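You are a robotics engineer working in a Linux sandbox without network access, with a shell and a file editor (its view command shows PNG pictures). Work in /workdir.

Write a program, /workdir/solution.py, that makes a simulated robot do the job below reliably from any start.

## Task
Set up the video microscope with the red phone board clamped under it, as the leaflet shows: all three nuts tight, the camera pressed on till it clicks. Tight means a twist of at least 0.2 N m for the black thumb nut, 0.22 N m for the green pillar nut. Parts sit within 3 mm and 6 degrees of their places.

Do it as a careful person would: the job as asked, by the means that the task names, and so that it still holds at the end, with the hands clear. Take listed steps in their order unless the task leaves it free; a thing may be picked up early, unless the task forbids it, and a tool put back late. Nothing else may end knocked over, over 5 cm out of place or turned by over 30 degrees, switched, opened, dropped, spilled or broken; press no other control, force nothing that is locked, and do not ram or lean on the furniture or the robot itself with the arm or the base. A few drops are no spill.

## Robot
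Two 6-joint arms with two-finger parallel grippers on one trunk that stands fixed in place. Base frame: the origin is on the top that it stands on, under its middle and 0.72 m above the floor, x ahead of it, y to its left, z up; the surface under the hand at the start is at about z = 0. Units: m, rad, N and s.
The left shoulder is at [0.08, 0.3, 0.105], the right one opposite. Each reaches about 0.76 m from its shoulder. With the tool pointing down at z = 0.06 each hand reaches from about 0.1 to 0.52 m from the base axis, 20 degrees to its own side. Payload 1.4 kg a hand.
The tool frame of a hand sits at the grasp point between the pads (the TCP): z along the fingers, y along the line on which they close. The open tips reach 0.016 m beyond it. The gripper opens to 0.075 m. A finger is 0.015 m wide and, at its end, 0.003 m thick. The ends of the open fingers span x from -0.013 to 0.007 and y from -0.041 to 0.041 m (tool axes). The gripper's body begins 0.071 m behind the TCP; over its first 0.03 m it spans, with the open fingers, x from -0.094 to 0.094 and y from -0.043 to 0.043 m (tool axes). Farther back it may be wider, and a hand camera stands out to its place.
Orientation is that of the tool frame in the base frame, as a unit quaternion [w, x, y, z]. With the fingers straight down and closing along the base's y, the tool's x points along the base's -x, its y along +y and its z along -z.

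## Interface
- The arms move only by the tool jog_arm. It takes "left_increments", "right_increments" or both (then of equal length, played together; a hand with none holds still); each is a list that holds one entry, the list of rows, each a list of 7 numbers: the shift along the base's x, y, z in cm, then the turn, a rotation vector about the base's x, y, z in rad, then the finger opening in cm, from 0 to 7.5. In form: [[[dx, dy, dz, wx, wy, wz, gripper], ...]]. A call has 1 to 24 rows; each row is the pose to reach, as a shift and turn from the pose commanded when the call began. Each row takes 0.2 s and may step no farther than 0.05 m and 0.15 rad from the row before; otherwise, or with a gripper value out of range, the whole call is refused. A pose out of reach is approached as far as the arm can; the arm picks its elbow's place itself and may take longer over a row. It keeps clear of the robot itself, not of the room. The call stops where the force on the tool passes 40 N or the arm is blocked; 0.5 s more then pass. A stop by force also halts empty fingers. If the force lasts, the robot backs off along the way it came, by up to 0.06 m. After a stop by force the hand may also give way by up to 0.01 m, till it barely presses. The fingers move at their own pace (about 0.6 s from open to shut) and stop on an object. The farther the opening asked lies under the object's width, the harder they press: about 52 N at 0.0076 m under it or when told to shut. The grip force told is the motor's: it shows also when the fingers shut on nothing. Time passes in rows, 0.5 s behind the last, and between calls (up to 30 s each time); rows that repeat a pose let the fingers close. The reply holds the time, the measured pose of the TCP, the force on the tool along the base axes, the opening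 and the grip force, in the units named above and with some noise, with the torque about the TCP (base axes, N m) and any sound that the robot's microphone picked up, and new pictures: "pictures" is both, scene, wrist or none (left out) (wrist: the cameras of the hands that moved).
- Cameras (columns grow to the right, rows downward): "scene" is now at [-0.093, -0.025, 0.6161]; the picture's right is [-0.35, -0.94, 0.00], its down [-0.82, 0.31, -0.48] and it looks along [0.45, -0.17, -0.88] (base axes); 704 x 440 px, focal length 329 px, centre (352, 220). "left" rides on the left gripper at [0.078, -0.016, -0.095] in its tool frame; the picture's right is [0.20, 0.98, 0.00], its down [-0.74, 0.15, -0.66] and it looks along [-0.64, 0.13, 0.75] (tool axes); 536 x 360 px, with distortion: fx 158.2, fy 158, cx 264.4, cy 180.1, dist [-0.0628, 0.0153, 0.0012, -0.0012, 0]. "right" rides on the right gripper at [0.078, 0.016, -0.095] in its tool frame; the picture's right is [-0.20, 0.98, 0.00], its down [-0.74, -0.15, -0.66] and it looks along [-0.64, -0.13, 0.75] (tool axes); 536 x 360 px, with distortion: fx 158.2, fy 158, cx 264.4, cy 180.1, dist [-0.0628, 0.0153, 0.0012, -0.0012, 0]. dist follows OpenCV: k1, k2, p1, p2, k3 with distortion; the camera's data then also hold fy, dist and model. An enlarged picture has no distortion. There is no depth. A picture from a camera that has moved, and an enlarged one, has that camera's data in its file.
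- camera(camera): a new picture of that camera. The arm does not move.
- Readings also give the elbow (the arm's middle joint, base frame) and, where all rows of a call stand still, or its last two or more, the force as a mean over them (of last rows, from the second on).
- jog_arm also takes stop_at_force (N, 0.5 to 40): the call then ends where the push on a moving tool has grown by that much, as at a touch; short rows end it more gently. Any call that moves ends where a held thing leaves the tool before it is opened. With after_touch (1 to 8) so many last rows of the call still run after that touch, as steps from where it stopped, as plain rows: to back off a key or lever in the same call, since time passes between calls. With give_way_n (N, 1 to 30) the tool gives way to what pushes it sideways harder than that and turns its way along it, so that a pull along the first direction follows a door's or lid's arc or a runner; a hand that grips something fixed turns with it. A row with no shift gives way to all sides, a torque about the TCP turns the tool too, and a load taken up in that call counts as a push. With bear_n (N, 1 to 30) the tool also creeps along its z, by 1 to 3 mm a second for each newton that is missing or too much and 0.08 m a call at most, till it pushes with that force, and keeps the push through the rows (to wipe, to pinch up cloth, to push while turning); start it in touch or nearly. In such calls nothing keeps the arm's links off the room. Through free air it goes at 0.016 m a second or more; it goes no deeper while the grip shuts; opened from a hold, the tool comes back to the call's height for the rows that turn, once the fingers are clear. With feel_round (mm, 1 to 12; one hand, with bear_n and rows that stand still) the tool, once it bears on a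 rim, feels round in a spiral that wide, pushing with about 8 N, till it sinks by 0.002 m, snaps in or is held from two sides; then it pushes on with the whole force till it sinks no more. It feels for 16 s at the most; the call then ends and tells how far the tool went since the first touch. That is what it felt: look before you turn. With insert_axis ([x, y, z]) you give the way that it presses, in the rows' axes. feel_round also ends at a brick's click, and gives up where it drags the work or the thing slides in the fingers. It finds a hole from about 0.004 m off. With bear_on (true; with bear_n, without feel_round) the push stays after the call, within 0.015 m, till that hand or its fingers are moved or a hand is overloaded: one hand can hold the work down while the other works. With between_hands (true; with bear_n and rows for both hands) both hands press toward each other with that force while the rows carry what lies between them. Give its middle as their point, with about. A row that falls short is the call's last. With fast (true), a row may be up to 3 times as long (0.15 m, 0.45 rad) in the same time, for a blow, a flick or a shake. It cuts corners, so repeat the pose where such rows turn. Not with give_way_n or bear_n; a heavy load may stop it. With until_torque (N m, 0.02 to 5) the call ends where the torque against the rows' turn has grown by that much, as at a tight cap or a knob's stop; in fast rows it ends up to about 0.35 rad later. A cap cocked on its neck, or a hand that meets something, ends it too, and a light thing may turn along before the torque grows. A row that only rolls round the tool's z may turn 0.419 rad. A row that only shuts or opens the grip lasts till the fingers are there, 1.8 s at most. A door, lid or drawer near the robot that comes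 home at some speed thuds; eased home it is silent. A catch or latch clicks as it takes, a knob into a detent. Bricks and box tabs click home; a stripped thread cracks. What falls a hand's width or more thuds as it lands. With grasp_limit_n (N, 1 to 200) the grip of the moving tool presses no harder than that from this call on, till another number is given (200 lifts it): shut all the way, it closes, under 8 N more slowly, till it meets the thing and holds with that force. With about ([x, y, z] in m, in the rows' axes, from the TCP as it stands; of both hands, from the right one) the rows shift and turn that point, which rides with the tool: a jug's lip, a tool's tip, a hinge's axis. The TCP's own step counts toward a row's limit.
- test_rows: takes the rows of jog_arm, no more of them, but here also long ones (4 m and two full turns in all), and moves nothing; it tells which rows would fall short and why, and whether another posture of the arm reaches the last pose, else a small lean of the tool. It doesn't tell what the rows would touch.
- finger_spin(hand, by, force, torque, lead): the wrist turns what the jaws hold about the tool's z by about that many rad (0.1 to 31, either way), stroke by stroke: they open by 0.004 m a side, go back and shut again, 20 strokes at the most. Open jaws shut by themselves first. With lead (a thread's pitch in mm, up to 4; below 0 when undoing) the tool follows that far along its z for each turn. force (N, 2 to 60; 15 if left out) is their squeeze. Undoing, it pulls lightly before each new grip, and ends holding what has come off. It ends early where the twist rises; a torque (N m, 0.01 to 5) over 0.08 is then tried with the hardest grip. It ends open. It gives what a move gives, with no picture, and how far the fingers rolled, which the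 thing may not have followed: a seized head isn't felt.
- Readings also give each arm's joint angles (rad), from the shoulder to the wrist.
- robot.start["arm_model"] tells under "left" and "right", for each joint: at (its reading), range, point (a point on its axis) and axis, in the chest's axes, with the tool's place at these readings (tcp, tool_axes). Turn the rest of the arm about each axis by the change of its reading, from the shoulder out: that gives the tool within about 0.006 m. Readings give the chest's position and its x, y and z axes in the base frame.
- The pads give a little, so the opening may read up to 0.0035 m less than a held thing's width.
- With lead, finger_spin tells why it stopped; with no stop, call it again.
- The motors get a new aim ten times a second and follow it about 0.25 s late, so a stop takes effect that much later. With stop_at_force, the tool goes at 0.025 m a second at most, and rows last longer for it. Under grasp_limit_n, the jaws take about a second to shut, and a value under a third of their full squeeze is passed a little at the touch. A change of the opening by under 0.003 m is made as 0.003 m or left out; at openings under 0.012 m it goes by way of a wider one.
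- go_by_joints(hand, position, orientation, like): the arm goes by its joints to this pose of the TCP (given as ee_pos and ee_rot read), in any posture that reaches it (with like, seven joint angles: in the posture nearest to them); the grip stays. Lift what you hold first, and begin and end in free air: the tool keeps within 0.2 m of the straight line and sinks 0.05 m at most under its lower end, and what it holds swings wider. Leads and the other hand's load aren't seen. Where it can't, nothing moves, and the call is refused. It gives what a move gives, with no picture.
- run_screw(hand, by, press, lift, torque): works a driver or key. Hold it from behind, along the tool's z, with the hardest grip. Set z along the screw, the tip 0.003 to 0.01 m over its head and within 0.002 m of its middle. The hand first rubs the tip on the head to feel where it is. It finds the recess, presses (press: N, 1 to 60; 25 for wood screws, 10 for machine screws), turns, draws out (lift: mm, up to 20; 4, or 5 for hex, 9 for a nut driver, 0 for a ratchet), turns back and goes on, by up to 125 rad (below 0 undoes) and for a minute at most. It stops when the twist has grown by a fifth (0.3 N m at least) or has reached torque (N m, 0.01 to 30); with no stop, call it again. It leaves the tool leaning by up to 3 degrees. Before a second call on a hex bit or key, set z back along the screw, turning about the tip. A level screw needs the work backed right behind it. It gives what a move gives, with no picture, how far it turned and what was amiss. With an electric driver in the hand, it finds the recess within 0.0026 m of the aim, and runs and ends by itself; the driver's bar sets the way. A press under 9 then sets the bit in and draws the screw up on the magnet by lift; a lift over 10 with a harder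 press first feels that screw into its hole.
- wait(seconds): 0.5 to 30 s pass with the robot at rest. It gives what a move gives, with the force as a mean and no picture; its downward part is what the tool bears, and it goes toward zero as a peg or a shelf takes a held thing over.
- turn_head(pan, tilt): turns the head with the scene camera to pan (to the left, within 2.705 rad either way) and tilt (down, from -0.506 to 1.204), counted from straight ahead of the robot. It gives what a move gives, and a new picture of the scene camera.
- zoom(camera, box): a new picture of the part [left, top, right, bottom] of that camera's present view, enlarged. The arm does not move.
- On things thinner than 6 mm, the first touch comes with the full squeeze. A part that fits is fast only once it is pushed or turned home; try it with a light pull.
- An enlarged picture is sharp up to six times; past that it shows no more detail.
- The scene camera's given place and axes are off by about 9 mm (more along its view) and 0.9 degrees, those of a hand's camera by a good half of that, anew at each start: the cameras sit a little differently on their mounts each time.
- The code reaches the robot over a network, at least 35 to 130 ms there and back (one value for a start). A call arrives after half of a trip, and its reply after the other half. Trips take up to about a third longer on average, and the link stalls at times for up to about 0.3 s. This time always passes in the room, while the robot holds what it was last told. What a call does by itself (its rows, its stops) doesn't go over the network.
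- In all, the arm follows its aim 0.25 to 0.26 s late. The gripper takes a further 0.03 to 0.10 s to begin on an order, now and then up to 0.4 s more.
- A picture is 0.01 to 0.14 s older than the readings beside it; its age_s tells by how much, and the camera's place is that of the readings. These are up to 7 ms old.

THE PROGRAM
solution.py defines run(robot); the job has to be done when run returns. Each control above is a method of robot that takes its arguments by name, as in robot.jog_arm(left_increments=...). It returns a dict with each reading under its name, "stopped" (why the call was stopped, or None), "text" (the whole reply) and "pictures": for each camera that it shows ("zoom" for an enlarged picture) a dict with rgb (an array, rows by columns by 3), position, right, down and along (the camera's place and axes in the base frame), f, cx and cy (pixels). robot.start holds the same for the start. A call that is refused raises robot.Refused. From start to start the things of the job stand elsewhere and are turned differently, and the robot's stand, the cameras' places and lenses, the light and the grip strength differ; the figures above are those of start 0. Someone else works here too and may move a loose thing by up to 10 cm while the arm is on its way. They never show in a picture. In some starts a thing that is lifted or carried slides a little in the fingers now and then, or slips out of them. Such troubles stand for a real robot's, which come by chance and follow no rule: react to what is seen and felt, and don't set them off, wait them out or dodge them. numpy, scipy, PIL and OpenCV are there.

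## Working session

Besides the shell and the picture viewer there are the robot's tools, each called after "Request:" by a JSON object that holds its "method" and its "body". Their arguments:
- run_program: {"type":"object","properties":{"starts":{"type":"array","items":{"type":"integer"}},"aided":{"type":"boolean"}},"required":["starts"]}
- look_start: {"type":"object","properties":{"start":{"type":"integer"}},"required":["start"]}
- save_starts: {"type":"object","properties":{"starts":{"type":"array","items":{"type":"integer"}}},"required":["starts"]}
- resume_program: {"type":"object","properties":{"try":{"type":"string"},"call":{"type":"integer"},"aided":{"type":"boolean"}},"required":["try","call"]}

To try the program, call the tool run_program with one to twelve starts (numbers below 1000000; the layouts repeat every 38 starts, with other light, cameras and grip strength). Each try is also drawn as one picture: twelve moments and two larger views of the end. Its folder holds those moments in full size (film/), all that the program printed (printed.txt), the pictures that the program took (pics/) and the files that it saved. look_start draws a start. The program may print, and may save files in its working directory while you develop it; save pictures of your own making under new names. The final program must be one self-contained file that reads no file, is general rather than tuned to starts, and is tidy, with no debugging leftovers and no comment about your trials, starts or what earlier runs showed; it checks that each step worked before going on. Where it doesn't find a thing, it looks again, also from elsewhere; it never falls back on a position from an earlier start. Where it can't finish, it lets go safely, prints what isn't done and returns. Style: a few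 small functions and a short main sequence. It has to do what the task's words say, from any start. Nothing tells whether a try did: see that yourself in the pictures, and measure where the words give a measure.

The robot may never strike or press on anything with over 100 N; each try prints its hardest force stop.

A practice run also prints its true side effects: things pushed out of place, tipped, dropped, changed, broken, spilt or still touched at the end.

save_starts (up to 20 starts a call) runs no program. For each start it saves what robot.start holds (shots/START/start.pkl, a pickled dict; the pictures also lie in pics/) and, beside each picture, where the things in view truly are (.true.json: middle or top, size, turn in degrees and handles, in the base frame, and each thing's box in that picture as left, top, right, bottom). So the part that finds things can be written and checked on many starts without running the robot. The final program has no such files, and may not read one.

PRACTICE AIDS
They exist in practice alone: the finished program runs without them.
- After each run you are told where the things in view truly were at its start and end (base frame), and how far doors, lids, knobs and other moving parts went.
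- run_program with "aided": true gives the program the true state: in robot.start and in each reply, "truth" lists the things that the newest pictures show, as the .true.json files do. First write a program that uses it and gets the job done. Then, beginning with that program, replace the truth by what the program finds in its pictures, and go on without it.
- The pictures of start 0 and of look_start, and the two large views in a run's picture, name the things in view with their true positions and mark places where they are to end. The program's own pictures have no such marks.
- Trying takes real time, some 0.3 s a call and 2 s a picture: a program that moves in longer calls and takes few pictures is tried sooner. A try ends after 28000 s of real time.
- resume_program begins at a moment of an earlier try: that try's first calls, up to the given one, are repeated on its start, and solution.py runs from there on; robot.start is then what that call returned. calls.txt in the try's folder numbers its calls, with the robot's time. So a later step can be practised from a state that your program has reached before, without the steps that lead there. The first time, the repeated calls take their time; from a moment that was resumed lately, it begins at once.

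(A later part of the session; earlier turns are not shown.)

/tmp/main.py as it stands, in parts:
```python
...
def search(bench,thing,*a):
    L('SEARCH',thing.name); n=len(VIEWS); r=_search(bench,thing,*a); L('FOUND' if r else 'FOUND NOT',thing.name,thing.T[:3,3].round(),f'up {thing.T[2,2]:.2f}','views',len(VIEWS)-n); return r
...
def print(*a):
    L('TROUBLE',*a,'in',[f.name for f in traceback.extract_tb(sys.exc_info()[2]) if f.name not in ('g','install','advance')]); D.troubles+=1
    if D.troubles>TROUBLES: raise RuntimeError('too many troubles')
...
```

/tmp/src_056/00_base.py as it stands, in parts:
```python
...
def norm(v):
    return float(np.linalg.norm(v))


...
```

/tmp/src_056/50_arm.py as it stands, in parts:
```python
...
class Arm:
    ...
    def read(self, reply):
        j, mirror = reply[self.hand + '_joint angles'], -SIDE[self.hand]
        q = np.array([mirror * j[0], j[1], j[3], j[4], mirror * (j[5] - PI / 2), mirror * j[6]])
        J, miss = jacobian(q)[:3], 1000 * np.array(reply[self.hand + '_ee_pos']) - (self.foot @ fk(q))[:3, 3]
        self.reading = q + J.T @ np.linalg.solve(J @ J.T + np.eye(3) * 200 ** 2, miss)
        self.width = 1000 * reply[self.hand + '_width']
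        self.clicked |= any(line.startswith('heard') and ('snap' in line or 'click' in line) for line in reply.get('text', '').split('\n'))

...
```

```bash
cd /workdir && cat dev/src/70_plan.py | sed -n 1,412p
```

```text
# ---------------------------------------------------------------- choosing a hand and a grasp

TILTS = np.radians([-60, -50, -40, -30, -20, -10, 0, 10, 20, 30, 40, 45, 50, 53, 56, 58, 62, 70])
PAD = np.array([(x, 0, z) for x in np.linspace(-7, 7, 8) for z in np.linspace(-8, TIP, 17)])
DIRECTIONS = unit(np.array([v for v in product(range(-10, 11), repeat=3) if max(map(abs, v)) == 10]))
STANDOFF = 32.0                                   # how far the hand stays back before and after a grasp


@dataclass(frozen=True)
class Pinch:
    """Where a part can be held: between faces that far apart across a level direction, with the tips down to low."""
    width: float
    low: float
    high: float
    across: float = 0.0
    at: tuple = (0.0, 0.0)
    cost: float = 0.0
    squeeze: float = FULL_SQUEEZE

    def tool(self, side, tilt):
        """The tool's pose in the part's frame; its fingers lean by tilt about the line on which they close.

        The hand's camera hangs lower than the tips of fingers that lean far, so these take the part higher up.
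        """
        R = rz(self.across + side * PI / 2) @ ry(PI - tilt)
        pad, low = PAD @ R.T, max(self.low, min(135 * (tilt - 0.9), self.high - 6))
        bottom = pad[:, 2].min()
        middle = pad[pad[:, 2] - bottom < self.high - low].mean(0)
        return pose((self.at[0] - middle[0], self.at[1] - middle[1], low - bottom), R)

    def lying(self, lie):
        """The pinch on the same spot of a part that lies so, in the table's axes; if it lies on one of the faces, on top and bottom."""
        across, (x, y, z) = lie[:3, :3] @ rz(self.across)[:, 0], apply(lie, (*self.at, (self.low + self.high) / 2))
        if lie[2, 2] > 0.7:
            yield self
        elif abs(across[2]) < 0.1:
            low, high = (z - 8, z + 2) if lie[2, 2] > -0.7 else (lie[2, 3] - self.high + 1, lie[2, 3] - self.low)
            yield replace(self, low=max(low, 0.6), high=high, across=math.atan2(across[1], across[0]), at=(x, y))
        elif abs(across[2]) > 0.99:
            (x, y, _), top = apply(lie, (*self.at, self.high / 2)), z + self.width / 2
            yield replace(self, width=self.high, low=top - 10, high=top, across=math.atan2(lie[1, 2], lie[0, 2]), at=(x, y))


@dataclass
class Seat:
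    """Where a part belongs on a host.

    The part meets its guide entry mm higher, fits it closely from snug mm and may be let go below let_go mm.
    A nut meets its thread at thread mm and needs that twist in N m. A short guide lets the part lean by give rad.
    """
    host: Thing
    local: np.ndarray
    entry: float
    snug: float
    let_go: float = 0.0
    thread: float = 0.0
    twist: float = 0.0
    click: bool = False
    give: float = 0.0

    @property
    def T(self):
        return self.host.T @ self.local

    def allow_for_play(self):
        """A host that sits on a long guide itself may have rocked on it."""
        if self.host.shape not in (STAND, CRADLE):
            self.host.loosen(spread((0.15, 0.15, 0.5), 0.015))


class Part(Thing):
    def __init__(self, belief, name, shape, symmetry, pinches, seat, rest=0.0):
        super().__init__(belief, name, shape, symmetry, rest)
        self.pinches, self.seat, self.loose = pinches, seat, bool(seat.twist or seat.click)
        self.failed, self.origin, self.in_reach = [], None, False

    @property
    def miss(self):
        """Its offset from its seat."""
        return self.T[:3, 3] - self.seat.T[:3, 3]

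    @property
    def near_seat(self):
        return (self.seat.host.seated or self.seat.host.shape is STAND) and norm(self.miss[:2]) < 12 and self.miss[2] > -6 and self.upright

    @property
    def engaged(self):
        """Whether it is well on its guide."""
        return self.near_seat and self.miss[2] < self.seat.snug - 3.2

    @property
    def home(self):
        """Whether it is on its seat; what lies between low guides must not ride on them."""
        miss, leniency = gap(self.seat.T, self.T), 0.4 * len(self.failed)
        if self.seat.snug > 6:
            return self.found and norm(miss[:3]) < 2.5 + leniency and norm(miss[3:]) < 0.08 + leniency / 30
        rise = (self.corners - apply(self.seat.T, self.shape.corners))[:, 2].max()
        return self.found and norm(miss[:3]) < 2.5 and norm(miss[3:]) < 0.08 and rise < 1.3 + leniency


@dataclass
class Plan:
    """One move of a part, from where it lies to its seat or to a stopover."""
    part: Part
    arm: Arm
    pinch: Pinch
    grasp: np.ndarray                             # the tool's pose in the part's frame
    cost: float
    skew: float = 0.0                             # by how much the closing fingers have to turn the part
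    plumb: tuple = (0, 0, 1)                      # about this axis of its own
    pick_turn: np.ndarray = None                  # which of the part's like sides faces the hand, where it lies
    seat_turn: np.ndarray = None                  # and on its seat
    drop: float = 0.0                             # how far above the seat the hand has to let go
    sweep: float = 0.0                            # how far it can turn a nut clockwise from there
    stopover: np.ndarray = None                   # where on the table the part is to go instead
    lean: float = 0.0                             # how far from upright it has to be let go there
    up: tuple = (0, 0, 1)                         # with this direction of its own upward

    @property
    def approach(self):
        """The tool's pose in the part's frame before the fingers close."""
        pivot = pose(apply(self.grasp, (0, 0, 6)))
        return pivot @ pose(R=rot(np.multiply(self.skew, self.plumb))) @ inv(pivot) @ self.grasp

    @property
    def opening(self):
        return min(self.pinch.width + 13 + 50 * abs(self.skew), WIDE_OPEN)

    @property
    def goal(self):
        return self.part.seat.T @ self.seat_turn

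    @property
    def leaning(self):
        """The pose, in its upright frame, of the part as it leans on its lowest corner."""
        corners = self.part.shape.corners
        foot = corners[np.argmin(corners @ self.up)]
        return pose(foot * (1, 1, 0), rot(self.lean * unit(np.cross(self.up, UP)))) @ pose(-foot)

    @property
    def retreat(self):
        """How far the hand has to draw back after letting go."""
        return STANDOFF + self.part.shape.radius * (self.lean > 0)

    @property
    def hand(self):
        """The middles, in the part's frame, and the radii of balls round the open hand."""
        balls = hand_balls(round(self.opening), -16 * SIDE[self.arm.hand])
        return apply(self.grasp, balls[:, :3]), padded(balls[:, 3])

    @property
    def fits(self):
        """Whether the open hand keeps clear of the part itself."""
        middles, radii = self.hand
        return (self.part.shape.distance(middles) > radii).all()

    def headroom(self, ups):
        """How far the open hand stays over the table when the part touches it with that direction of its own upward."""
        middles, radii = self.hand
        return (np.inner(ups, middles) - radii).min(-1) + 7 - np.inner(ups, self.part.shape.corners).min(-1)

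    def like(self, other):
        return self.arm is other.arm and self.pinch == other.pinch and norm(gap(self.grasp, other.grasp)[3:]) < 0.2


def strain(bench, arm, poses, opening, without=()):
    """A cost for taking the tool through these poses; infinite if it can't be done."""
    path = [arm.solve(T) for T in poses]
    if any(q is None for q in path):
        return np.inf
    room = bench.clearance(arm, [arm.joints(lifted(T, 2.0)) if T[2, 3] < 60 else q for T, q in zip(poses, path)], opening, without=without).min()
    leeway, stretch = min(arm.leeway(q) for q in path), min(q[2] for q in path)
    if room < bench.least_room:
        return np.inf
    cramp = max(0, 1 - room / 6) + max(0, 1 - leeway / 0.15) + max(0, 0.9 - stretch) + 6 * max(0, 0.6 - stretch)
    return cramp + 0.2 * abs(path[0][4]) + 0.05 * abs(path[0][5])


def in_sight(arm, q, points, bodies):
    """Which of the points these bodies do not hide from the hand's camera at those joint angles."""
    eye = (arm.tool(q) @ arm.camera.local)[:3, 3]
    return cast(bodies, eye, unit(points - eye))[0] > np.linalg.norm(points - eye, axis=1) - 1


def hidden(bench, plan, q, T):
    """Whether other things hide most of the part, at that pose, from the hand's camera at those joint angles."""
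    return in_sight(plan.arm, q, apply(T, plan.part.shape.sketch), bench.scene(plan.part)).mean() < 0.45


def pick_cost(bench, plan, T, without=(), retreat=STANDOFF):
    """A cost for taking the part from that pose, or for setting it down there."""
    arm, tool = plan.arm, T @ plan.approach
    if arm.solve(tool) is None:
        return np.inf
    poses = [backed(tool, back) for back in np.arange(0, retreat + 1, STANDOFF / 2)] + [arm.raised(tool, STANDOFF)]
    cost = strain(bench, arm, poses, plan.opening, without)
    return cost + 2.0 * (cost < np.inf and hidden(bench, plan, arm.joints(backed(tool, STANDOFF)), T))


def seat_cost(bench, plan, T):
    """A cost for setting the part down at T from above, and the height at which it has to be let go."""
    seat, tool, opening = plan.part.seat, lifted(T @ plan.grasp, max(-plan.pinch.low, 0)), plan.pinch.width + 8
    if plan.arm.solve(lifted(tool, seat.snug + 4)) is None:
        return np.inf, 0.0
    hover = [plan.arm.eased(lifted(tool, height), T[:3, 3] + UP * height) for height in (seat.entry + 6, seat.entry + 14)]
    entering = strain(bench, plan.arm, [lifted(tool, seat.snug + 4), *hover], opening, [plan.part])
    for drop in np.arange(0, seat.let_go + 0.1, 12) if entering < np.inf else ():
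        low = lifted(tool, drop)
        back = plan.arm.scope(low, STANDOFF) if seat.give else STANDOFF
        cost = strain(bench, plan.arm, [low, backed(low, back), lifted(tool, (drop + seat.entry) / 2)], opening, [plan.part])
        if cost < np.inf:
            return max(entering, cost) + 0.012 * drop + 0.03 * (STANDOFF - back), drop
    return np.inf, 0.0


def cheapest(plans):
    return sorted((plan for plan in plans if plan.cost < np.inf), key=lambda plan: plan.cost)


def grasps(bench, part, lie=np.eye(4)):
    """Ways to hold the part as it lies; straight down is liked best, and what went wrong before less."""
    upright, pinches = lie[2, 2] > 0.7, [lying for pinch in part.pinches for lying in pinch.lying(lie)]
    frame, sides = (np.eye(4), (1, -1)[:1 + part.symmetry % 2]) if upright else (inv(lie), (1, -1))
    plans = [Plan(part, arm, pinch, frame @ pinch.tool(side, tilt), pinch.cost + (0.5 * tilt if tilt > 0 else -2 * tilt))
             for arm, pinch, side, tilt in product(bench.arms, pinches, sides, TILTS)]
    return cheapest(replace(plan, cost=plan.cost + 0.6 * sum(map(plan.like, part.failed))) for plan in plans if plan.fits)


def seatings(bench, part):
    """All ways to hold the part that let a hand set it on its seat."""
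    plans, turns = grasps(bench, part), part.turns()
    turns += [pose(5 * UP, ry(-times * part.seat.give)) @ pose(-5 * UP) for times in (1, 1.5, 2) if part.seat.give]
    for plan in plans:
        costs, drops = np.array([seat_cost(bench, plan, part.seat.T @ turn) for turn in turns]).T
        costs += [0.5 * (math.acos(turn[2, 2]) / (part.seat.give or 1)) ** 2 for turn in turns]
        best, cost = costs.argmin(), costs.min()
        if part.seat.twist:
            cost, best, steps = min((costs[np.arange(k - n, k + 1)].mean() + 4 / n, k, n) for k in range(ROUND) for n in range(2, 9))
            plan.sweep = steps * 2 * PI / ROUND
        plan.seat_turn, plan.drop = turns[best], drops[best]
        plan.cost += cost
    return cheapest(plans)


def picks(bench, plans, count=1, without=()):
    """The best few of these plans for their part as it lies."""
    best = []
    for plan in plans:
        if len(best) == count and plan.cost > best[-1].cost:
            break
        part, ways = plan.part, []
        turns = part.turns()
        if part.reversible and not part.upright:
            turns += [pose((0, 0, part.shape.hi[2]), ry(PI)) @ turn for turn in turns]
        for skew in (0, 0.25, -0.25, 0.45, -0.45)[:1 if part.symmetry == ROUND and part.upright else 3 if part.rest else 5]:
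            if not ways:
                skewed = [replace(plan, skew=skew, plumb=(part.T @ turn)[2, :3], pick_turn=turn, cost=plan.cost + 6 * abs(skew)) for turn in turns]
                ways = cheapest(replace(way, cost=way.cost + pick_cost(bench, way, part.T @ way.pick_turn, without)) for way in skewed)
        best = cheapest(best + ways[:1])[:count]
    return best


@contextmanager
def foreseen(bench, part):
    """The bench as it will be when the part's turn has come."""
    earlier = {other: (other.parent, other.local, other.found) for other in bench.parts[:bench.parts.index(part)] if not other.seated}
    for other in earlier:
        other.parent, other.local, other.found = other.seat.host, other.seat.local, True
    yield
    for other, state in earlier.items():
        other.parent, other.local, other.found = state


def free_spots(bench, part, lie=np.eye(4)):
    """Poses for the part, lying so, on open table, the handiest first."""
    grid = np.stack(np.meshgrid(np.arange(0, 640, 10), np.arange(-600, 600, 10), 10.0, indexing='ij'), -1).reshape(-1, 3)
    fixed = bench.scene(part) + [(FOOT_ZONE, arm.foot) for arm in bench.arms] + [MAST]
    room = np.min([bench.clutter.distance(grid)] + [shape.distance(apply(inv(T), grid)) for shape, T in fixed], 0).reshape(64, 120)
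    places, spots = grid[(np.abs(grid[:, 0] - 320) < 200) & (np.abs(grid[:, 1]) < 480)] * (1, 1, 0), []
    for turn in np.arange(0, 2 * PI / (part.symmetry if abs(lie[2, 2]) > 0.7 else 1) - 0.01, PI / 6):
        T = pose(R=rz(turn)) @ pose(-apply(lie, part.shape.middle) * (1, 1, 0)) @ lie
        cells = np.round((places[:, None] + apply(T, part.shape.sketch) - grid[0]) / 10).astype(int)
        least = room[cells[..., 0], cells[..., 1]].min(1)
        merit = np.where(least > 17, np.minimum(least, 50) - 0.06 * np.linalg.norm(places - (280, 0, 0), axis=1), -np.inf)
        for _ in range(16):
            best = merit.argmax()
            spots.append((merit[best], pose(places[best]) @ T))
            merit[np.linalg.norm(places - places[best], axis=1) < 70] = -np.inf
    return [T for merit, T in sorted(spots, key=lambda spot: -spot[0]) if merit > -np.inf]


def setting_down(bench, plans, T):
    """The best of these plans for setting their part down at T."""
    part = plans[0].part
    ways = [replace(plan, seat_turn=turn @ plan.leaning, stopover=T) for plan in plans for turn in part.turns()[::max(part.symmetry // 8, 1)]]
    costs = [way.cost + pick_cost(bench, replace(way, skew=0), T @ way.seat_turn, [part], way.retreat) for way in ways]
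    return replace(ways[np.argmin(costs)], cost=min(costs))


def by_hand(bench, plans):
    return [[plan for plan in plans if plan.arm is arm] for arm in bench.arms]


def holds(bench, part):
    return grasps(bench, part, part.lie(part.T))


def best_stopover(bench, plans, spots, onward, most=np.inf):
    """One of the plans, made to end at the spot from which the onward plans cost least, and less than most."""
    firsts, best = [first for own in by_hand(bench, plans) for first in picks(bench, own, 6)], None
    if not firsts:
        return None
    part = firsts[0].part
    with foreseen(bench, part):
        costs = [min(setting_down(bench, onward, T).cost if onward else 9, 9) + k / len(spots) / 2 for k, T in enumerate(spots)]
    for k in np.argsort(costs):
        if costs[k] < most and norm(gap(part.T, spots[k]) * (1, 1, 1, 100, 100, 100 / part.symmetry)) > 40:
            first = setting_down(bench, firsts, spots[k])
            if (cost := costs[k] + first.cost * (2 if first.lean else 1 / 3)) < most:
                most, best = cost, first
    return best


def rightings(bench, part, spots):
    """Ways to hold a part that has fallen over, and to let it go at one of these spots as nearly upright as the table allows."""
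    plans = []
    for plan in holds(bench, part):
        headroom = plan.headroom(DIRECTIONS)
        for up in {tuple(max(DIRECTIONS[headroom > margin], key=UP.dot, default=-UP)) for margin in (6.5, 16)}:
            lean = math.acos(up[2])
            plans.append(replace(plan, up=up, lean=lean, cost=plan.cost / 2 + 3 * lean + bench.chance.uniform(0, 0.4)))
    return [plan for plan in cheapest(plans)[:150] if any(setting_down(bench, [plan], T).cost < np.inf for T in spots[:36])]


def stopover(bench, part, most=np.inf):
    """A plan to stand the part in a place from which it can be seated for less than most, or else in any handy place.

    A part that has fallen over and lies badly for standing it up is first laid down turned another way.
    """
    spots = free_spots(bench, part)
    with foreseen(bench, part):
        onward = [plan for own in by_hand(bench, [plan for plan in seatings(bench, part) if plan.headroom(UP) > 0]) for plan in own[:4]]
    if part.upright:
        return best_stopover(bench, holds(bench, part), spots, onward, most)
    plans = rightings(bench, part, spots)
    best = best_stopover(bench, plans, spots, onward, most)
    if not plans or most < np.inf or best and best.lean < plans[0].lean + 0.3:
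        return best
    onward = [replace(plan, up=UP, lean=0, cost=plan.cost - plans[0].cost) for plan in plans[:8]]
    return best_stopover(bench, holds(bench, part), free_spots(bench, part, part.lie(part.T)), onward, 4) or best


def hindrances(bench, part):
    """The fewest loose parts that have to go before a hand can get at this one."""
    others = [other for other in bench.parts if other.found and not other.seated and other is not part and other.shape is not BOARD]
    others = sorted((other for other in others if norm(other.middle - part.middle) < 300), key=lambda other: -other.shape.radius)
    for other in list(others):
        if picks(bench, holds(bench, part), without=[o for o in others if o is not other]):
            others.remove(other)
    return others if picks(bench, holds(bench, part), without=others) else []


def way_out(bench, part, depth=2):
    """A plan to move the part aside or, if it is hemmed in, one that is in its way."""
    plan = None if part.shape is BOARD and part.upright else stopover(bench, part)
    for other in hindrances(bench, part) if depth and not plan else ():
        plan = plan or way_out(bench, other, depth - 1)
    return plan


def shut_in(bench, part):
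    """Whether the part will be much harder to get at when its turn has come than it is now."""
    now = picks(bench, holds(bench, part))
    with foreseen(bench, part):
        then = picks(bench, holds(bench, part))
    return bool(now) and (not then or then[0].cost > now[0].cost + 0.6)


def next_move(bench, part):
    """A plan that gets the part onto its seat or nearer to that, or None."""
    plans = seatings(bench, part)
    if plans and part.loose and part.engaged:
        return replace(plans[0], pick_turn=pose(R=rz(yaw_of(plans[0].goal) - yaw_of(part.T))))
    for direct in picks(bench, plans, without=[part.seat.host] * (part.shape is BOARD)):
        awkward = direct.cost > plans[0].cost + 1.6 and part.shape is not BOARD
        return awkward and stopover(bench, part, direct.cost - 1.0) or direct
    return plans and way_out(bench, part)


def choose(bench, part):
    """The next move for this part, with less room to spare if need be. What the bracket would shut in is moved before it."""
    bench.least_room = LEAST_ROOMS[0]
    for later in bench.parts[bench.parts.index(part) + 1:] if part.shape is BRACKET else ():
        if later.found and not later.in_reach:
            later.in_reach = True
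            if shut_in(bench, later) and (plan := stopover(bench, later)):
                return plan
    for bench.least_room in LEAST_ROOMS:
        if plan := next_move(bench, part):
            return plan
    raise Hopeless(f'no hand can take the {part.name} to its place')


def add_kit(bench):
    """Enters the parts, in the order of the leaflet."""
    def part(name, shape, symmetry, pinches, host, place, entry, snug=None, turn=0.0, rest=0.0, **fastening):
        seat = Seat(host, pose(place, rz(turn)), entry, snug or entry, **fastening)
        return bench.add(Part(bench.belief, name, shape, symmetry, pinches, seat, rest))

    def on_pillar(name, shape, symmetry, pinches, z, give=0.0):
        return part(name, shape, symmetry, pinches, stand, (PILLAR_X, 0, z), PILLAR_TOP - z, 173 - z, let_go=max(155 - z, 0), give=give)
```

```bash
cd /workdir && sed -n 1,187p dev/src/20_vision.py; sed -n 412,437p dev/src/70_plan.py
```

```text
# ---------------------------------------------------------------- fitting models to pictures

def told_pose(picture):
    """Where the robot says that the picture was taken from."""
    return pose(1000 * np.array(picture['position']), rot(rotvec(np.array([picture['right'], picture['down'], picture['along']]).T)))


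class View:
    """An undistorted picture and the pose T of its camera."""

    def __init__(self, picture, T=None):
        self.f, self.centre = picture['f'], np.array([picture['cx'], picture['cy']]) - 0.5
        self.told = told_pose(picture)
        self.T = self.told if T is None else T
        self.rgb, self.size = picture['rgb'], np.array(picture['rgb'].shape[1::-1])

    def project(self, points):
        v = (points - self.T[:3, 3]) @ self.T[:3, :3]
        return self.f * v[..., :2] / np.maximum(v[..., 2:], 1e-3) + self.centre

    def rays(self, pixels):
        v = (np.asarray(pixels, float) - self.centre) / self.f
        return unit(np.concatenate([v, np.ones_like(v[..., :1])], -1)) @ self.T[:3, :3].T

    def on_level(self, pixels, z):
        rays = self.rays(pixels)
        return self.T[:3, 3] + rays * (z - self.T[2, 3]) / np.minimum(rays[..., 2:], -1e-3)

    def scale(self, point):
        """Pixels per mm at that point."""
        return self.f / max((point - self.T[:3, 3]) @ self.T[:3, 2], 20.0)

    def inside(self, pixels, margin=3):
        return ((pixels > margin) & (pixels < self.size - 1 - margin)).all(-1)

    def colours(self, pixels, blur=0.7):
        """The blurred picture's colours at a table of pixels."""
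        at = np.clip(pixels, 0, self.size - 1)
        lo, hi = np.maximum(at.min((0, 1)) - 3 * blur - 2, 0).astype(int), (at.max((0, 1)) + 3 * blur + 3).astype(int)
        crop = cv2.GaussianBlur(self.rgb[lo[1]:hi[1], lo[0]:hi[0]].astype(np.float32), (0, 0), blur)
        return cv2.remap(crop, (at - lo).astype(np.float32), None, cv2.INTER_LINEAR, borderMode=cv2.BORDER_REPLICATE)


class Edges:
    """Those edge points of a shape at pose T that the view should show, and the change of colour across each."""

    def __init__(self, view, shape, T, others=(), most=420, faint=False):
        eye = apply(inv(T), view.T[:3, 3])
        sight = unit(shape.points - eye)
        front1, front2 = dots(sight, shape.n1) < 0, dots(sight, shape.n2) < 0
        outline = front1 != front2
        height = shape.points @ np.round(T[2, :3])
        resting = T[2, 3] + height.min() < 9.5 and np.abs(T[2, :3]).max() > 0.9
        shadowed = resting & (height < height.min() + 0.2) & ~shape.metal
        mirroring = dots(sight + 0.35 * shape.decal, shape.decal) > 0                # a decal seen from far aside
        rows = np.flatnonzero(~shadowed & ~mirroring & (outline | (front1 & (dots(shape.n1, shape.n2) < 0.85))))
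        rows = rows[view.inside(view.project(apply(T, shape.points[rows])), 4)]
        seen = view.f * np.linalg.norm(np.cross(shape.along[rows], sight[rows]), axis=1) / np.linalg.norm(shape.points[rows] - eye, axis=1)
        reach = np.cumsum(shape.length[rows] * seen)
        rows = rows[np.diff(reach // max(3.0, reach.max(initial=0) / (2 * most)), prepend=0) > 0]
        both = shape.n1[rows] + shape.n2[rows]
        grazed = unit(np.cross(shape.along[rows], sight[rows]))
        grazed = np.where(outline[rows, None], grazed * np.sign(dots(grazed, both))[:, None], unit(both))
        rounding = shape.fillet[rows, None] * (grazed - both / (1 + dots(shape.n1[rows], shape.n2[rows]))[:, None])
        sharp = apply(T, shape.points[rows])
        pixels = view.project(sharp)
        tangent = unit(view.project(sharp + 0.1 * shape.along[rows] @ T[:3, :3].T) - pixels)
        normal = tangent[:, ::-1] * (1, -1)
        rays = view.rays(np.concatenate([pixels, pixels + 1.6 * normal, pixels - 1.6 * normal]))
        depth, colour, owner = (a.reshape(3, len(rows), *a.shape[1:]) for a in cast([(shape, T), *others], view.T[:3, 3], rays))
        distance = np.linalg.norm(sharp - view.T[:3, 3], axis=1)
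        hidden = (depth[0] < distance - 0.6) | ((owner[1:] > 0) & (depth[1:] < distance - 3)).any(0)
        change = colour[1] - colour[2]
        metal = change.any(1) | (np.abs(np.diff(depth[1:].clip(max=1e4), axis=0)[0]) > 2) if faint else (shape.metal & outline)[rows]
        plain = metal | (np.linalg.norm(change, axis=1) > 0.16 * colour[1:].mean((0, 2)) + 8)
        keep = ~hidden & plain & (owner[1:] == 0).any(0)
        self.view, self.rows, self.normal, self.change = view, rows[keep], normal[keep], change[keep]
        self.local, self.outward, self.metal = (shape.points[rows] + rounding)[keep], grazed[keep], metal[keep]

    def match(self, steps):
        """How far these steps of colour across the edges go the expected way; round what shines any way will do."""
        along = np.maximum(dots(steps, unit(self.change)[:, None]), 0)
        return np.where(self.metal[:, None], np.linalg.norm(steps, axis=2), along)

    def jacobian(self, T):
        """Pixels of the points, and how they shift across their edges as T is moved and as the shape swells."""
        view, points = self.view, apply(T, self.local)
        v = (points - view.T[:3, 3]) @ view.T[:3, :3]
        slope = np.c_[self.normal, -dots(self.normal, v[:, :2]) / v[:, 2]] * view.f / v[:, 2:] @ view.T[:3, :3].T
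        return view.project(points), np.c_[slope, np.cross(points - T[:3, 3], slope), dots(slope @ T[:3, :3], self.outward)]

    def response(self, pixels, half, blur):
        """How much the picture looks like the expected edge at pixels (points x places x 2); may exceed 1."""
        across = half * self.normal[:, None]
        a, b = self.view.colours(pixels + across, blur), self.view.colours(pixels - across, blur)
        return self.match(a - b) ** 2 / (np.linalg.norm(a - b, axis=2) + 1e-3) / (6 + 0.075 * (a + b).mean(2))

    def peaks(self, T, reach):
        """Offsets across each edge at which the picture has an edge like it, and their weights."""
        pixels, _ = self.jacobian(T)
        steps = np.arange(-reach, reach + 1.0)
        line = pixels[:, None] + steps[None, :, None] * self.normal[:, None]
        sideways = (self.normal[:, ::-1] * (1.5, -1.5))[:, None]
        profile = sum(np.split(self.view.colours(np.concatenate([line - sideways, line, line + sideways])), 3)) / 3
        slope = profile[:, 2:] - profile[:, :-2]
        along = self.match(slope)
        left, mid, right = along[:, :-2], along[:, 1:-1], along[:, 2:]
        strength = mid ** 2 / (np.linalg.norm(slope[:, 1:-1], axis=2) + 1e-3) / (5 + 0.1 * profile[:, 2:-2].mean(2))
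        weight = np.where((mid >= left) & (mid > right), strength ** 2 / (1 + strength ** 2), 0)
        offset = steps[2:-2] + np.clip((right - left) / (2 * (2 * mid - left - right) + 1e-6), -0.5, 0.5)
        best = np.argsort(-weight, axis=1)[:, :5]
        return pixels, np.take_along_axis(offset, best, 1), np.take_along_axis(weight, best, 1)


@dataclass
class Fit:
    T: np.ndarray
    score: float = 0.0                                      # share of the expected edges that were found
    count: int = 0                                          # edge points in sight
    middle: np.ndarray = None                               # where those lie
    info: np.ndarray = None                                 # inverse covariance from the picture
    pull: np.ndarray = None                                 # info times the move that the picture alone asks for


def search_near(view, shape, T, cov, others):
    """The best pose on a grid over what cov allows round T, and the grid's step in pixels."""
    edges = Edges(view, shape, T, others, most=45)
    if len(edges.local) < 6:
        return T, 0.0
    root = np.linalg.cholesky(cov)
    _, sizes, ways = np.linalg.svd(edges.jacobian(T)[1][:, :6] @ root / math.sqrt(len(edges.local)), full_matrices=False)
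    step = 2.5
    while np.prod(2 * np.round(3.2 * sizes / step) + 1) > 4000:
        step *= 1.2
    grid = np.meshgrid(*[np.arange(-n, n + 1) * step / max(size, 1e-6) for size in sizes for n in [round(3.2 * size / step)]])
    grid = np.stack(grid, -1).reshape(-1, 6)
    moves, points = grid @ ways @ root.T, apply(T, edges.local)[:, None]
    response = edges.response(view.project(points + moves[:, :3] + np.cross(moves[:, 3:], points - T[:3, 3])), 0.7 * step, round(step) / 2)
    best = np.argmax((response ** 2 / (1 + response ** 2)).mean(0) - 0.006 * dots(grid, grid))
    return moved(T, moves[best]), step


def refine(view, shape, T, prior, cov, others=(), reaches=(10, 5)):
    """Moves T till the shape's edges lie on those of the picture; prior and cov tell what was known before.

    The shape may swell or shrink a little, since blur and glare make things look larger or smaller.
    """
    stiffness, swell = np.pad(np.linalg.inv(cov), (0, 1)), 0.0
    for reach in reaches:
        edges = Edges(view, shape, T, others)
        if len(edges.local) < 6:
            return Fit(T)
        (_, offset, weight), J, move = edges.peaks(T, reach + 2), edges.jacobian(T)[1], np.r_[np.zeros(6), swell]
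        scale = view.scale(apply(T, edges.local.mean(0)))
        noise = (0.3 ** 2 + (0.08 * scale) ** 2) * max(1, len(J) / 25)
        firmness = np.r_[np.zeros(6), 1 / (0.2 ** 2 + (0.3 / scale) ** 2)]
        for sigma in np.geomspace(max(reach / 2.5, 1.2), 0.9, 7):
            miss = offset - (J @ move)[:, None]
            like = weight * np.exp(-0.5 * (miss / sigma) ** 2)
            share = like / (like.sum(1, keepdims=True) + 0.12) / (noise * sigma)
            info, pull = (J.T * share.sum(1)) @ J + np.diag(firmness), J.T @ (share * miss).sum(1) - firmness * move
            step = np.linalg.solve(info + stiffness, pull + stiffness @ (np.r_[gap(T, prior), 0] - move))
            move += step
        T, swell = moved(T, move[:6]), move[6]
    support = np.minimum((weight * np.exp(-0.5 * (miss / 1.3) ** 2)).max(1) / 0.6, 1)
    drop_swell = np.c_[np.eye(6), -info[:6, 6] / info[6, 6]]
    return Fit(T, float(support.mean()), len(support), apply(T, edges.local.mean(0)), drop_swell @ info[:, :6], drop_swell @ (pull - info @ step))


def evidence(view, shape, T, others):
    """How many bits of edge in the picture the shape at T explains, faint ones too, less those that it lacks."""
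    edges = Edges(view, shape, T, others, 2000, faint=True)
    if len(edges.local) < 6:
        return 0
    pixels, offset, weight = edges.peaks(T, 5)
    weight = weight * np.exp(-offset ** 2 / 8)
    found = weight.max(1) > 0.17
    spots = (pixels + edges.normal * np.take_along_axis(offset, weight.argmax(1)[:, None], 1))[found]
    return (1 / np.maximum(np.clip(1 - cdist(spots, spots) / 4, 0, 1).sum(1), 1)).sum() - 0.8 * (~found).sum()


def locate(view, shape, T, cov, others):
    """Fits the shape to the picture, wherever cov allows it to be round T."""
    start, step = search_near(view, shape, T, cov, others)
    return refine(view, shape, start, T, cov, others, (round(2 * step) + 2, 5))



    def by_ring(width, high):
        return [Pinch(width, 2, high, across, (-PILLAR_X, 0), 1.2) for across in np.radians([45, 67, 90, 113, 135])]

    stand = bench.stand
    cradle = part('teal cradle', CRADLE, 2, [Pinch(56, 0.6, 5, 0, (0, y), abs(y) / 18, 12) for y in (0, 32, -32)], stand, (0, 0, 16.5), 4.5)
    part('red phone board', BOARD, 1, [Pinch(40, -3.2, 1.7)], cradle, (0, 0, 5), 2, rest=8)
    sides = ('left', STUD_Y, 0), ('right', -STUD_Y, PI)
    for side, y, turn in sides:
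        part(f'{side} gold clamp', CLAMP, 1, [Pinch(20, 1, 8), Pinch(49, 2, 8, PI / 2, (0, -0.5), 0.3)], stand, (0, y, 22.6), STUD_TOP - 22.6, turn=turn)
    for side, y, _ in sides:
        part(f'{side} thumb nut', THUMB_NUT, ROUND, [Pinch(26.2, 5, 15)], stand, (0, y, 30.4), 13.2, thread=6.5, twist=0.2)
    on_pillar('long spacer', LONG_SPACER, 4, [Pinch(30, 37, 55), Pinch(30, 10, 55)], 16)
    on_pillar('ring lamp', LAMP, 1, [Pinch(30, 4, 22, PI / 2), *by_ring(58, 16)], 71.4)
    on_pillar('orange spacer', SHORT_SPACER, 4, [Pinch(30, 3, 20)], 93.5)
    focus = on_pillar('focus arm', FOCUS_ARM, 1, [Pinch(30, 22, 40, PI / 2, (3, 0)), *by_ring(52, 18)], 113.5)
    by_arm = [Pinch(20.8, 2, 24, 0, (0, -y), y / 120) for y in (45, 85, 110, 132)]
    bracket = on_pillar('monitor bracket', BRACKET, 1, [Pinch(30, 2, 24), *by_arm], 153.8, 0.04)
    part('washer', WASHER, ROUND, [Pinch(32, 0.4, 5)], stand, (PILLAR_X, 0, 177.8), PILLAR_TOP - 177.8)
    part('green nut', PILLAR_NUT, ROUND, [Pinch(34.2, 5, 15)], stand, (PILLAR_X, 0, 181), 14, thread=8.0, twist=0.22)
    lens = part('zoom lens', LENS, ROUND, [Pinch(44, 44, 66)], focus, (-PILLAR_X, 0, -17), 35)
    part('blue camera', CAMERA, ROUND, [Pinch(44, 8, 36)], lens, (0, 0, 75.5), 10.5, click=True)
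    by_faces = [Pinch(14, low, 78, 0, (0, y), (y / 90) ** 2) for low, y in (*product((55, 24), (0, 35, -35)), (23, -43))]
    part('monitor', MONITOR, 1, by_faces, bracket, (0, -84.3, 6), 18, rest=4, let_go=11, give=0.07)
```

```bash
cd /workdir && grep -h "TEXT" runs/056_start64/dbg.txt runs/056_start69/dbg.txt | grep -v snap | grep -v torque | cut -c1-330 | head; awk -F'[][ ]' '$2>=1087 && $2<=1263' runs/056_start72/dbg.txt | grep -v "see#" | grep -v "settle" | cut -c1-190 | head -40
```

```text
[162 242s] TEXT jog_arm ["left hand out of reach, approached as far as the arm can: row 2 (row 2: the arm would meet the robot's body; short by 0.007 m and 0.0 rad)"]
[168 250s] TEXT jog_arm ["left hand out of reach, approached as far as the arm can: row 2 (row 2: the arm would meet the robot's body; short by 0.007 m and 0.0 rad)"]
[526 997s] TEXT jog_arm ["left hand out of reach, approached as far as the arm can: row 2 (row 2: the arm would meet the robot's body; short by 0.009 m and 0.0 rad)"]
[1087 2144s] ===== monitor right pinch 3 tilt 40 drop 0 sweep 0 cost 0.7  from [159. -69.   0.] cpu 2 LEAN 0.00 j3 -0.005
[1091 2156s]   grip (27,) width 27.0 squeeze 0.1
[1091 2156s] TROUBLE there is no clear way for the arm; trying again in ['fetch', 'travel', 'swing', 'find']
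[1091 2156s] ===== monitor left pinch 0 tilt 50 drop 0 sweep 0 cost 0.7  from [159. -69.   0.] cpu 2 LEAN 0.00 j3 0.024
[1105 2193s]   grip (0, 200) width 13.5 squeeze 52.0
[1108 2194s] in hand (-7.8 -0.2 -0.9 | -0.1 -1.7 -0.2)
[1110 2205s] attend 329 mm 13 deg
[1129 2224s] WIGGLE monitor ros (-16.6 8.6 16.3 | 1.0 1.8 0.3) level 18.0 rest 0.0 F [-4.9  2.4  4.4]
[1132 2234s] WIGGLE monitor hop (-17.7 12.9 -7.9 | 4.2 3.6 0.2) level 18.0 rest 0.0 F [-1.7  0.   0.3]
[1132 2234s] TROUBLE the monitor does not go down; trying again in ['deliver', 'slide', 'slide']
[1135 2234s] in hand (-7.9 0.1 -0.7 | -0.4 -1.3 -0.2)
[1144 2256s]   grip (27,) width 26.6 squeeze 0.0
[1145 2258s] ===== monitor left pinch 3 tilt 40 drop 0 sweep 0 cost 0.6  from [482.  61.   0.] cpu 3 LEAN 0.00 j3 0.023
[1158 2285s]   grip (0, 200) width 13.5 squeeze 52.0
[1161 2286s] in hand (-8.7 0.0 -2.6 | -0.1 -1.9 -0.2)
[1161 2286s] TROUBLE the monitor has slid too far in the fingers; trying again in ['deliver', 'carry', 'allow_for_slide']
[1164 2288s] in hand (-8.5 0.0 -2.6 | -0.1 -1.8 -0.3)
[1172 2308s]   grip (27,) width 27.4 squeeze 0.0
[1173 2309s] ===== monitor left pinch 4 tilt 40 drop 0 sweep 0 cost 0.7  from [479.  62.   0.] cpu 4 LEAN 0.00 j3 0.016
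[1186 2337s]   grip (0, 200) width 13.5 squeeze 51.9
[1189 2338s] in hand (-10.0 -0.1 -0.5 | 0.3 -1.1 0.4)
[1189 2338s] TROUBLE the monitor has slid too far in the fingers; trying again in ['deliver', 'carry', 'allow_for_slide']
[1192 2340s] in hand (-10.2 -0.1 -0.5 | 0.3 -1.3 0.4)
[1201 2369s]   grip (27,) width 27.4 squeeze 0.1
[1202 2370s] ===== monitor left pinch 1 tilt 45 drop 0 sweep 0 cost 0.8  from [ 279. -189.    0.] cpu 3 LEAN 0.00 j3 0.022
[1215 2398s]   grip (0, 200) width 13.5 squeeze 52.6
[1218 2399s] in hand (-10.1 0.6 -2.3 | -0.4 -1.5 0.1)
[1220 2409s] attend 334 mm 18 deg
[1239 2428s] WIGGLE monitor ros (0.6 3.8 21.1 | -0.2 -1.5 0.6) level 18.0 rest 0.0 F [-2.9  1.1  1.5]
[1242 2437s] WIGGLE monitor hop (-0.2 2.2 21.6 | -0.6 -1.3 0.1) level 18.0 rest 0.0 F [0.1 0.6 6.2]
[1252 2448s] WIGGLE monitor ros (-1.4 0.4 0.4 | 1.4 0.4 -0.1) level 18.0 rest 0.0 F [-1.6  0.3 -1.3]
[1252 2448s]    SLIDE 0 drop 0
[1254 2450s]   grip (22,) width 21.5 squeeze 0.0
[1261 2452s] RESULT monitor True (0.0 0.1 -1.4 | 0.8 -1.0 0.2)
[1261 2452s] CHECKPOINT end 1261
[1263 2461s] DONE cpu 417 01:22:57
```

```bash
cd /workdir && awk -F'[][ ]' '$2>=1096 && $2<=1135' runs/056_start72/dbg.txt | cut -c1-190 | sed 's/ sd (.*//' 
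```

```text
[1096 2176s]   settle l 2 calls, miss (-1.4 2.9 -5.9 | 1.6 0.0 0.2) F [-0.5 -0.2  0.3] sag [  7. -16.  -5. -13.   9.   2.]
[1097 2176s] see#669 l monitor: ok sc 0.91 n 166 moved (-0.5 -1.3 -0.1 | -0.1 -0.3 -0.2)
[1100 2184s]   settle l 3 calls, miss (-1.8 2.4 -6.3 | 1.4 0.3 -0.0) F [0.  0.8 0.1] sag [  7. -16.  -3. -17.   9.   2.]
[1101 2184s] see#670 l monitor: ok sc 0.90 n 167 moved (0.7 -1.1 0.2 | -0.2 0.1 0.1)
[1104 2191s]   settle l 3 calls, miss (-2.2 2.0 -6.0 | 1.3 0.2 0.1) F [ 0.7 -0.7 -0.6] sag [  8. -17.   0. -19.  11.   3.]
[1105 2193s]   grip (0, 200) width 13.5 squeeze 52.0
[1107 2194s] see#671 l monitor: ok sc 0.86 n 143 moved (-0.3 -0.5 0.6 | -0.5 0.3 0.2)
[1108 2194s] see#672 s monitor: ok sc 0.99 n 337 moved (1.3 1.7 -0.5 | 0.5 -0.4 0.2)
[1108 2194s] in hand (-7.8 -0.2 -0.9 | -0.1 -1.7 -0.2)
[1110 2205s] attend 329 mm 13 deg
[1111 2205s] see#673 r stand: ok sc 0.94 n 152 moved (0.8 -0.0 -0.9 | 0.1 -0.0 -0.2)
[1112 2205s] see#674 s stand: ok sc 0.95 n 468 moved (-0.1 0.1 -0.0 | 0.0 -0.0 0.1)
[1113 2205s] see#675 l monitor: ok sc 0.71 n 138 moved (0.3 -0.5 -0.0 | -0.3 -0.2 -0.1)
[1114 2205s] see#676 l stand: NO sc 0.00 n 0 moved (0.0 0.0 0.0 | 0.0 0.0 0.0)
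[1114 2205s] see#677 l monitor bracket: ok sc 0.97 n 35 moved (2.1 0.9 -1.2 | -0.1 -1.4 1.7)
[1114 2205s] see#678 l monitor: ok sc 0.73 n 144 moved (0.1 -0.1 0.1 | -0.1 -0.1 -0.0)
[1115 2205s] see#679 r stand: NO sc 0.00 n 0 moved (0.0 0.0 0.0 | 0.0 0.0 0.0)
[1115 2205s] see#680 r monitor bracket: ok sc 0.90 n 138 moved (-0.2 0.4 -1.2 | -2.1 1.8 -0.5)
[1115 2205s] see#681 r monitor: ok sc 0.97 n 138 moved (1.4 2.4 -3.9 | 0.9 0.1 0.0)
[1116 2205s] see#682 s stand: NO sc 0.00 n 0 moved (0.0 0.0 0.0 | 0.0 0.0 0.0)
[1116 2205s] see#683 s monitor bracket: ok sc 0.91 n 203 moved (0.1 0.1 -0.9 | 0.1 0.5 0.3)
[1116 2205s] see#684 s monitor: ok sc 0.93 n 510 moved (-0.4 -1.7 0.0 | 0.0 -0.3 0.2)
[1117 2205s] see#685 l stand: NO sc 0.00 n 0 moved (0.0 0.0 0.0 | 0.0 0.0 0.0)
[1117 2205s] see#686 l monitor bracket: ok sc 0.93 n 43 moved (0.6 -0.3 -0.8 | 0.1 -1.1 -0.3)
[1117 2205s] see#687 l monitor: ok sc 0.71 n 149 moved (0.1 -0.1 0.1 | 0.0 0.0 0.1)
[1120 2214s]   settle l 3 calls, miss (-12.6 6.1 -8.3 | 2.6 3.1 0.0) F [-1.5  0.2  2.5] sag [  6.   3. -11. -29.   2.   8.]
[1121 2214s] see#688 r stand: ok sc 0.94 n 155 moved (0.0 0.1 -0.0 | 0.1 -0.2 -0.1)
[1122 2214s] see#689 s stand: ok sc 0.95 n 468 moved (0.0 0.0 -0.0 | 0.0 -0.0 0.0)
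[1123 2214s] see#690 l monitor: ok sc 0.71 n 135 moved (-0.0 0.5 0.0 | 0.6 0.1 0.1)
[1124 2214s] see#691 l stand: NO sc 0.00 n 0 moved (0.0 0.0 0.0 | 0.0 0.0 0.0)
[1124 2214s] see#692 l monitor bracket: ok sc 0.97 n 30 moved (2.6 1.7 -1.9 | 0.2 -0.7 0.3)
[1124 2214s] see#693 l monitor: ok sc 0.71 n 146 moved (-0.1 0.2 0.1 | -0.0 0.1 0.0)
[1125 2214s] see#694 r stand: NO sc 0.00 n 0 moved (0.0 0.0 0.0 | 0.0 0.0 0.0)
[1125 2214s] see#695 r monitor bracket: ok sc 0.90 n 142 moved (-0.4 0.1 -0.1 | -0.0 0.4 0.9)
[1125 2214s] see#696 r monitor: ok sc 0.98 n 146 moved (0.5 1.7 -1.8 | 0.1 0.0 -0.0)
[1126 2214s] see#697 s stand: NO sc 0.00 n 0 moved (0.0 0.0 0.0 | 0.0 0.0 0.0)
[1126 2214s] see#698 s monitor bracket: ok sc 0.86 n 198 moved (0.4 -0.1 -0.4 | 0.1 0.5 0.5)
[1126 2214s] see#699 s monitor: ok sc 0.91 n 494 moved (-0.1 -1.5 0.1 | -0.2 -0.3 0.1)
[1127 2214s] see#700 l stand: NO sc 0.00 n 0 moved (0.0 0.0 0.0 | 0.0 0.0 0.0)
[1127 2214s] see#701 l monitor bracket: ok sc 0.95 n 37 moved (0.5 -1.0 -0.6 | 0.2 -0.9 -0.2)
[1127 2214s] see#702 l monitor: ok sc 0.68 n 146 moved (0.1 0.3 0.1 | 0.1 -0.0 0.1)
[1129 2224s] WIGGLE monitor ros (-16.6 8.6 16.3 | 1.0 1.8 0.3) level 18.0 rest 0.0 F [-4.9  2.4  4.4]
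[1132 2234s] WIGGLE monitor hop (-17.7 12.9 -7.9 | 4.2 3.6 0.2) level 18.0 rest 0.0 F [-1.7  0.   0.3]
[1132 2234s] TROUBLE the monitor does not go down; trying again in ['deliver', 'slide', 'slide']
[1134 2234s] see#703 l monitor: ok sc 0.73 n 112 moved (0.0 0.4 0.0 | 0.3 0.1 0.2)
[1135 2234s] see#704 s monitor: ok sc 0.93 n 512 moved (-0.3 -1.0 -0.3 | -0.4 -0.2 -0.0)
[1135 2234s] in hand (-7.9 0.1 -0.7 | -0.4 -1.3 -0.2)
```

```bash
cd /workdir && python3 - <<'E'
import glob,re,numpy as np
for f in sorted(glob.glob('runs/05[3-6]_start*/dbg.txt')):
    L=open(f).read().split('\n'); held=False; out=[]
    for l in L:
        if '=====' in l: m=re.search(r'===== (.*) (\w)\w+ pinch (\S+) tilt (\S+)',l); name=m.group(1).split()[-1]+' '+m.group(2)+m.group(4); held=False
        if 'grip (0' in l: held=True
        m=re.search(r'settle . 3 calls, miss \((\S+) (\S+) (\S+).*F \[\s*(\S+)\s+(\S+)\s+([-\d.]+)',l)
        if m:
            v=np.array([float(x) for x in m.groups()])
            if np.linalg.norm(v[:3])>3.5: out.append(f'{name}{"*" if held else ""} {v[:3]} F{v[5]}')
    if out: print(f[5:-8],'; '.join(out)[:700])
E
```

```text
053_start112 monitor l70s14 [-0.3  0.5 -6.6] F-0.4
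053_start60 monitor l62* [-1.2 -0.3 -3.9] F-1.1; monitor l70* [-0.3 -0.1 -4.2] F-1.0
053_start62 monitor l70* [ 0.7 -0.1 -4.7] F-0.8
053_start66 bracket r0* [ 3.  -1.9  2.4] F2.4; monitor l70* [ 0.1  1.9 -3.8] F-0.9
054_start150 bracket r20 [-1.9 -0.3  3.3] F6.2
054_start40 camera r40 [-0.6 -1.5 -3.7] F0.2
054_start46 nut l30* [ 0.4  1.2 -4.2] F-0.3; lens l45* [-0.4  1.6 -3.5] F-1.8
055_start42 monitor l58* [-1.3  2.2 -6. ] F0.5
055_start48 nut r30 [-0.9 -1.5 -3.9] F0.3; monitor r56* [-0.9 -1.9 -3. ] F-1.5
055_start49 arm r30* [ 3.2  5.  -0.1] F-0.3
056_start61 nut l50 [-0.6  0.4 -4.9] F1.2
056_start65 nut l-50 [ 2.  -1.5  4.7] F2.0; bracket l58* [ 0.2  0.5 -4.2] F-0.6; monitor l70* [-4.2  0.3 -3.6] F-0.9
056_start70 nut l50* [-0.7 -2.6 -2.5] F-2.3
056_start71 nut l45* [-0.8 -1.   4.1] F0.0
056_start72 spacer l30s-14 [ 0.7 -1.8  3.5] F-0.4; monitor l0 [-2.   3.  -6.3] F0.6; monitor l0 [-1.9  2.  -4.4] F0.1; monitor l50 [-1.8  2.4 -6.3] F0.1; monitor l50 [-2.2  2.  -6. ] F-0.6; monitor l50* [-12.6   6.1  -8.3] F2.5; monitor l40 [-2.5  2.4 -7. ] F-1.2; monitor l40 [-3.2  2.9 -6.8] F-0.7; monitor l40* [-3.2  2.5 -4.9] F-0.2; monitor l40 [-1.8  2.9 -5.6] F0.2; monitor l40 [-1.8  2.9 -5.8] F-0.5; monitor l40* [-1.   2.4 -4.1] F0.5; monitor l45 [-1.9  2.8 -4.9] F-0.6; monitor l45 [-2.8  3.1 -7.9] F-0.7; monitor l45* [-0.1  3.5 -6.3] F0.9
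056_start75 monitor l40 [-0.9  1.5 -3.8] F-0.8; monitor l40* [ 0.3  3.9 -6.8] F-1.9
```

```bash
cd /workdir && python3 - <<'E'
import glob,re,numpy as np
rows=[]
for f in sorted(glob.glob('runs/05[2-6]_start*/dbg.txt')):
    L=open(f).read().split('\n'); seq=[]
    for l in L:
        if '===== blue camera' in l: cur=re.search(r'camera (\w)\w+ pinch \d tilt (\S+)',l).groups(); seq=[]
        if 'press_on: off' in l:
            seq.append(np.linalg.norm([float(x) for x in re.findall(r'-?\d+\.?\d*',re.search(r'aim \[(.*?)\]',l).group(1))]))
        if ('PRESS_ON' in l) or ('TROUBLE' in l and 'press_on' in l): rows.append((max(seq),f[5:-8],cur,np.round(seq[-3:]),'BLOCKED' if 'TROUBLE' in l else ''))
for r in sorted(rows,key=lambda r:-r[0])[:12]: print(*r[1:])
E
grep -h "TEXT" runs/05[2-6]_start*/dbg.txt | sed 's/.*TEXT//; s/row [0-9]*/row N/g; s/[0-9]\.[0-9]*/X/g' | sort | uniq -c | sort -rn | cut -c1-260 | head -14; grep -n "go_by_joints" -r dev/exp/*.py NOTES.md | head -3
```

```text
052_start34 ('l', '58') [116. 128. 141.] 
054_start50 ('r', '40') [119. 128. 136.] 
056_start72 ('l', '58') [124. 134.   3.] BLOCKED
056_start75 ('l', '62') [108. 122.   9.] BLOCKED
055_start48 ('r', '40') [ 99. 108. 116.] 
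052_start37 ('l', '-60') [ 97. 103. 116.] 
053_start59 ('r', '40') [ 95. 104. 111.] 
054_start46 ('r', '40') [ 91. 100. 108.] 
052_start31 ('l', '40') [ 86.  94. 105.] 
056_start73 ('r', '40') [ 90.  98. 105.] 
052_start35 ('r', '45') [ 84.  93. 102.] 
055_start42 ('l', '58') [ 85. 102.   6.] BLOCKED
    274  jog_arm ['stopped in row N (right hand): the torque grew by the amount asked; the commanded pose is now the measured one']
    159  jog_arm ['stopped in row N (left hand): the torque grew by the amount asked; the commanded pose is now the measured one']
     45  jog_arm ['heard: snap']
      6  jog_arm ["left hand out of reach, approached as far as the arm can: row N (row N: the arm would meet the robot's body; short by X m and X rad)"]
      5  jog_arm ['stopped in row N (right hand): the held thing left the tool; the commanded pose is now the measured one']
      3  jog_arm ['stopped in row N (left hand): the arm was blocked; the commanded pose is now the measured one']
      2  jog_arm ['stopped in row N (left hand): the held thing left the tool; the commanded pose is now the measured one']
      2  jog_arm ['heard: thud']
      2  jog_arm ['heard: thud', 'stopped in row N (right hand): the held thing left the tool; the commanded pose is now the measured one']
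dev/exp/stops.py:15:        o=robot.go_by_joints(hand=a.hand,position=list(map(float,T[:3,3]/1000)),orientation=list(map(float,(w,x,y,z)))); a.take(o); a.aim=Q+0.05; show('gbj')
```

```bash
cd /workdir && cat dev/exp/stops.py | cut -c1-260; ls runs | grep 047; cat runs/047*/printed.txt | cut -c1-250 | head -30; sed -n 982,986p runs/055_start42/calls.txt; sed -n 1016,1021p runs/056_start72/calls.txt
```

```text
def run(robot):
    robot=Spy(robot); D.pics=False; D.bench=bench=Bench(robot); l,r=bench.arms
    for a in bench.arms: rise(a)
    Q=np.array([0,0.1,1.0,1.0,0.3,0.5])
    def show(tag): L(tag,*[f'{a.hand[0]} {fmt(gap(fk(a.aim),fk(a.reading)))} {(1000*(a.reading-a.aim)).round()}' for a in bench.arms])
    for a in bench.arms: a.swing(Q); a.glide(a.aimed); show('glide')
    for k in range(3): r.take(robot.wait(seconds=8)); show('wait')
    for k in range(6):
        try: r.line(lifted(r.aimed,40*(-1)**k)@pose(R=rz(0.3*(-1)**k)),8.0,until_torque=0.02)
        except Stopped as s: L(s)
        show('stop')
    for a in bench.arms: a.swing(Q+0.1); a.swing(Q); a.glide(a.aimed); show('glide')
    for a in bench.arms:
        T=a.foot@fk(Q+0.05); x,y,z,w=Rotation.from_matrix(T[:3,:3]).as_quat()
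        o=robot.go_by_joints(hand=a.hand,position=list(map(float,T[:3,3]/1000)),orientation=list(map(float,(w,x,y,z)))); a.take(o); a.aim=Q+0.05; show('gbj')
        a.swing(Q+0.1); a.swing(Q); a.glide(a.aimed); show('glide')
047_start19
982 1949.3 s jog_arm
983 1950.6 s jog_arm
984 1952.3 s jog_arm
985 1954.0 s wait
986 1955.1 s jog_arm
1016 2009.4 s jog_arm
1017 2010.5 s jog_arm
1018 2011.5 s jog_arm
1019 2013.1 s jog_arm
1020 2014.8 s wait
1021 2015.6 s jog_arm
```

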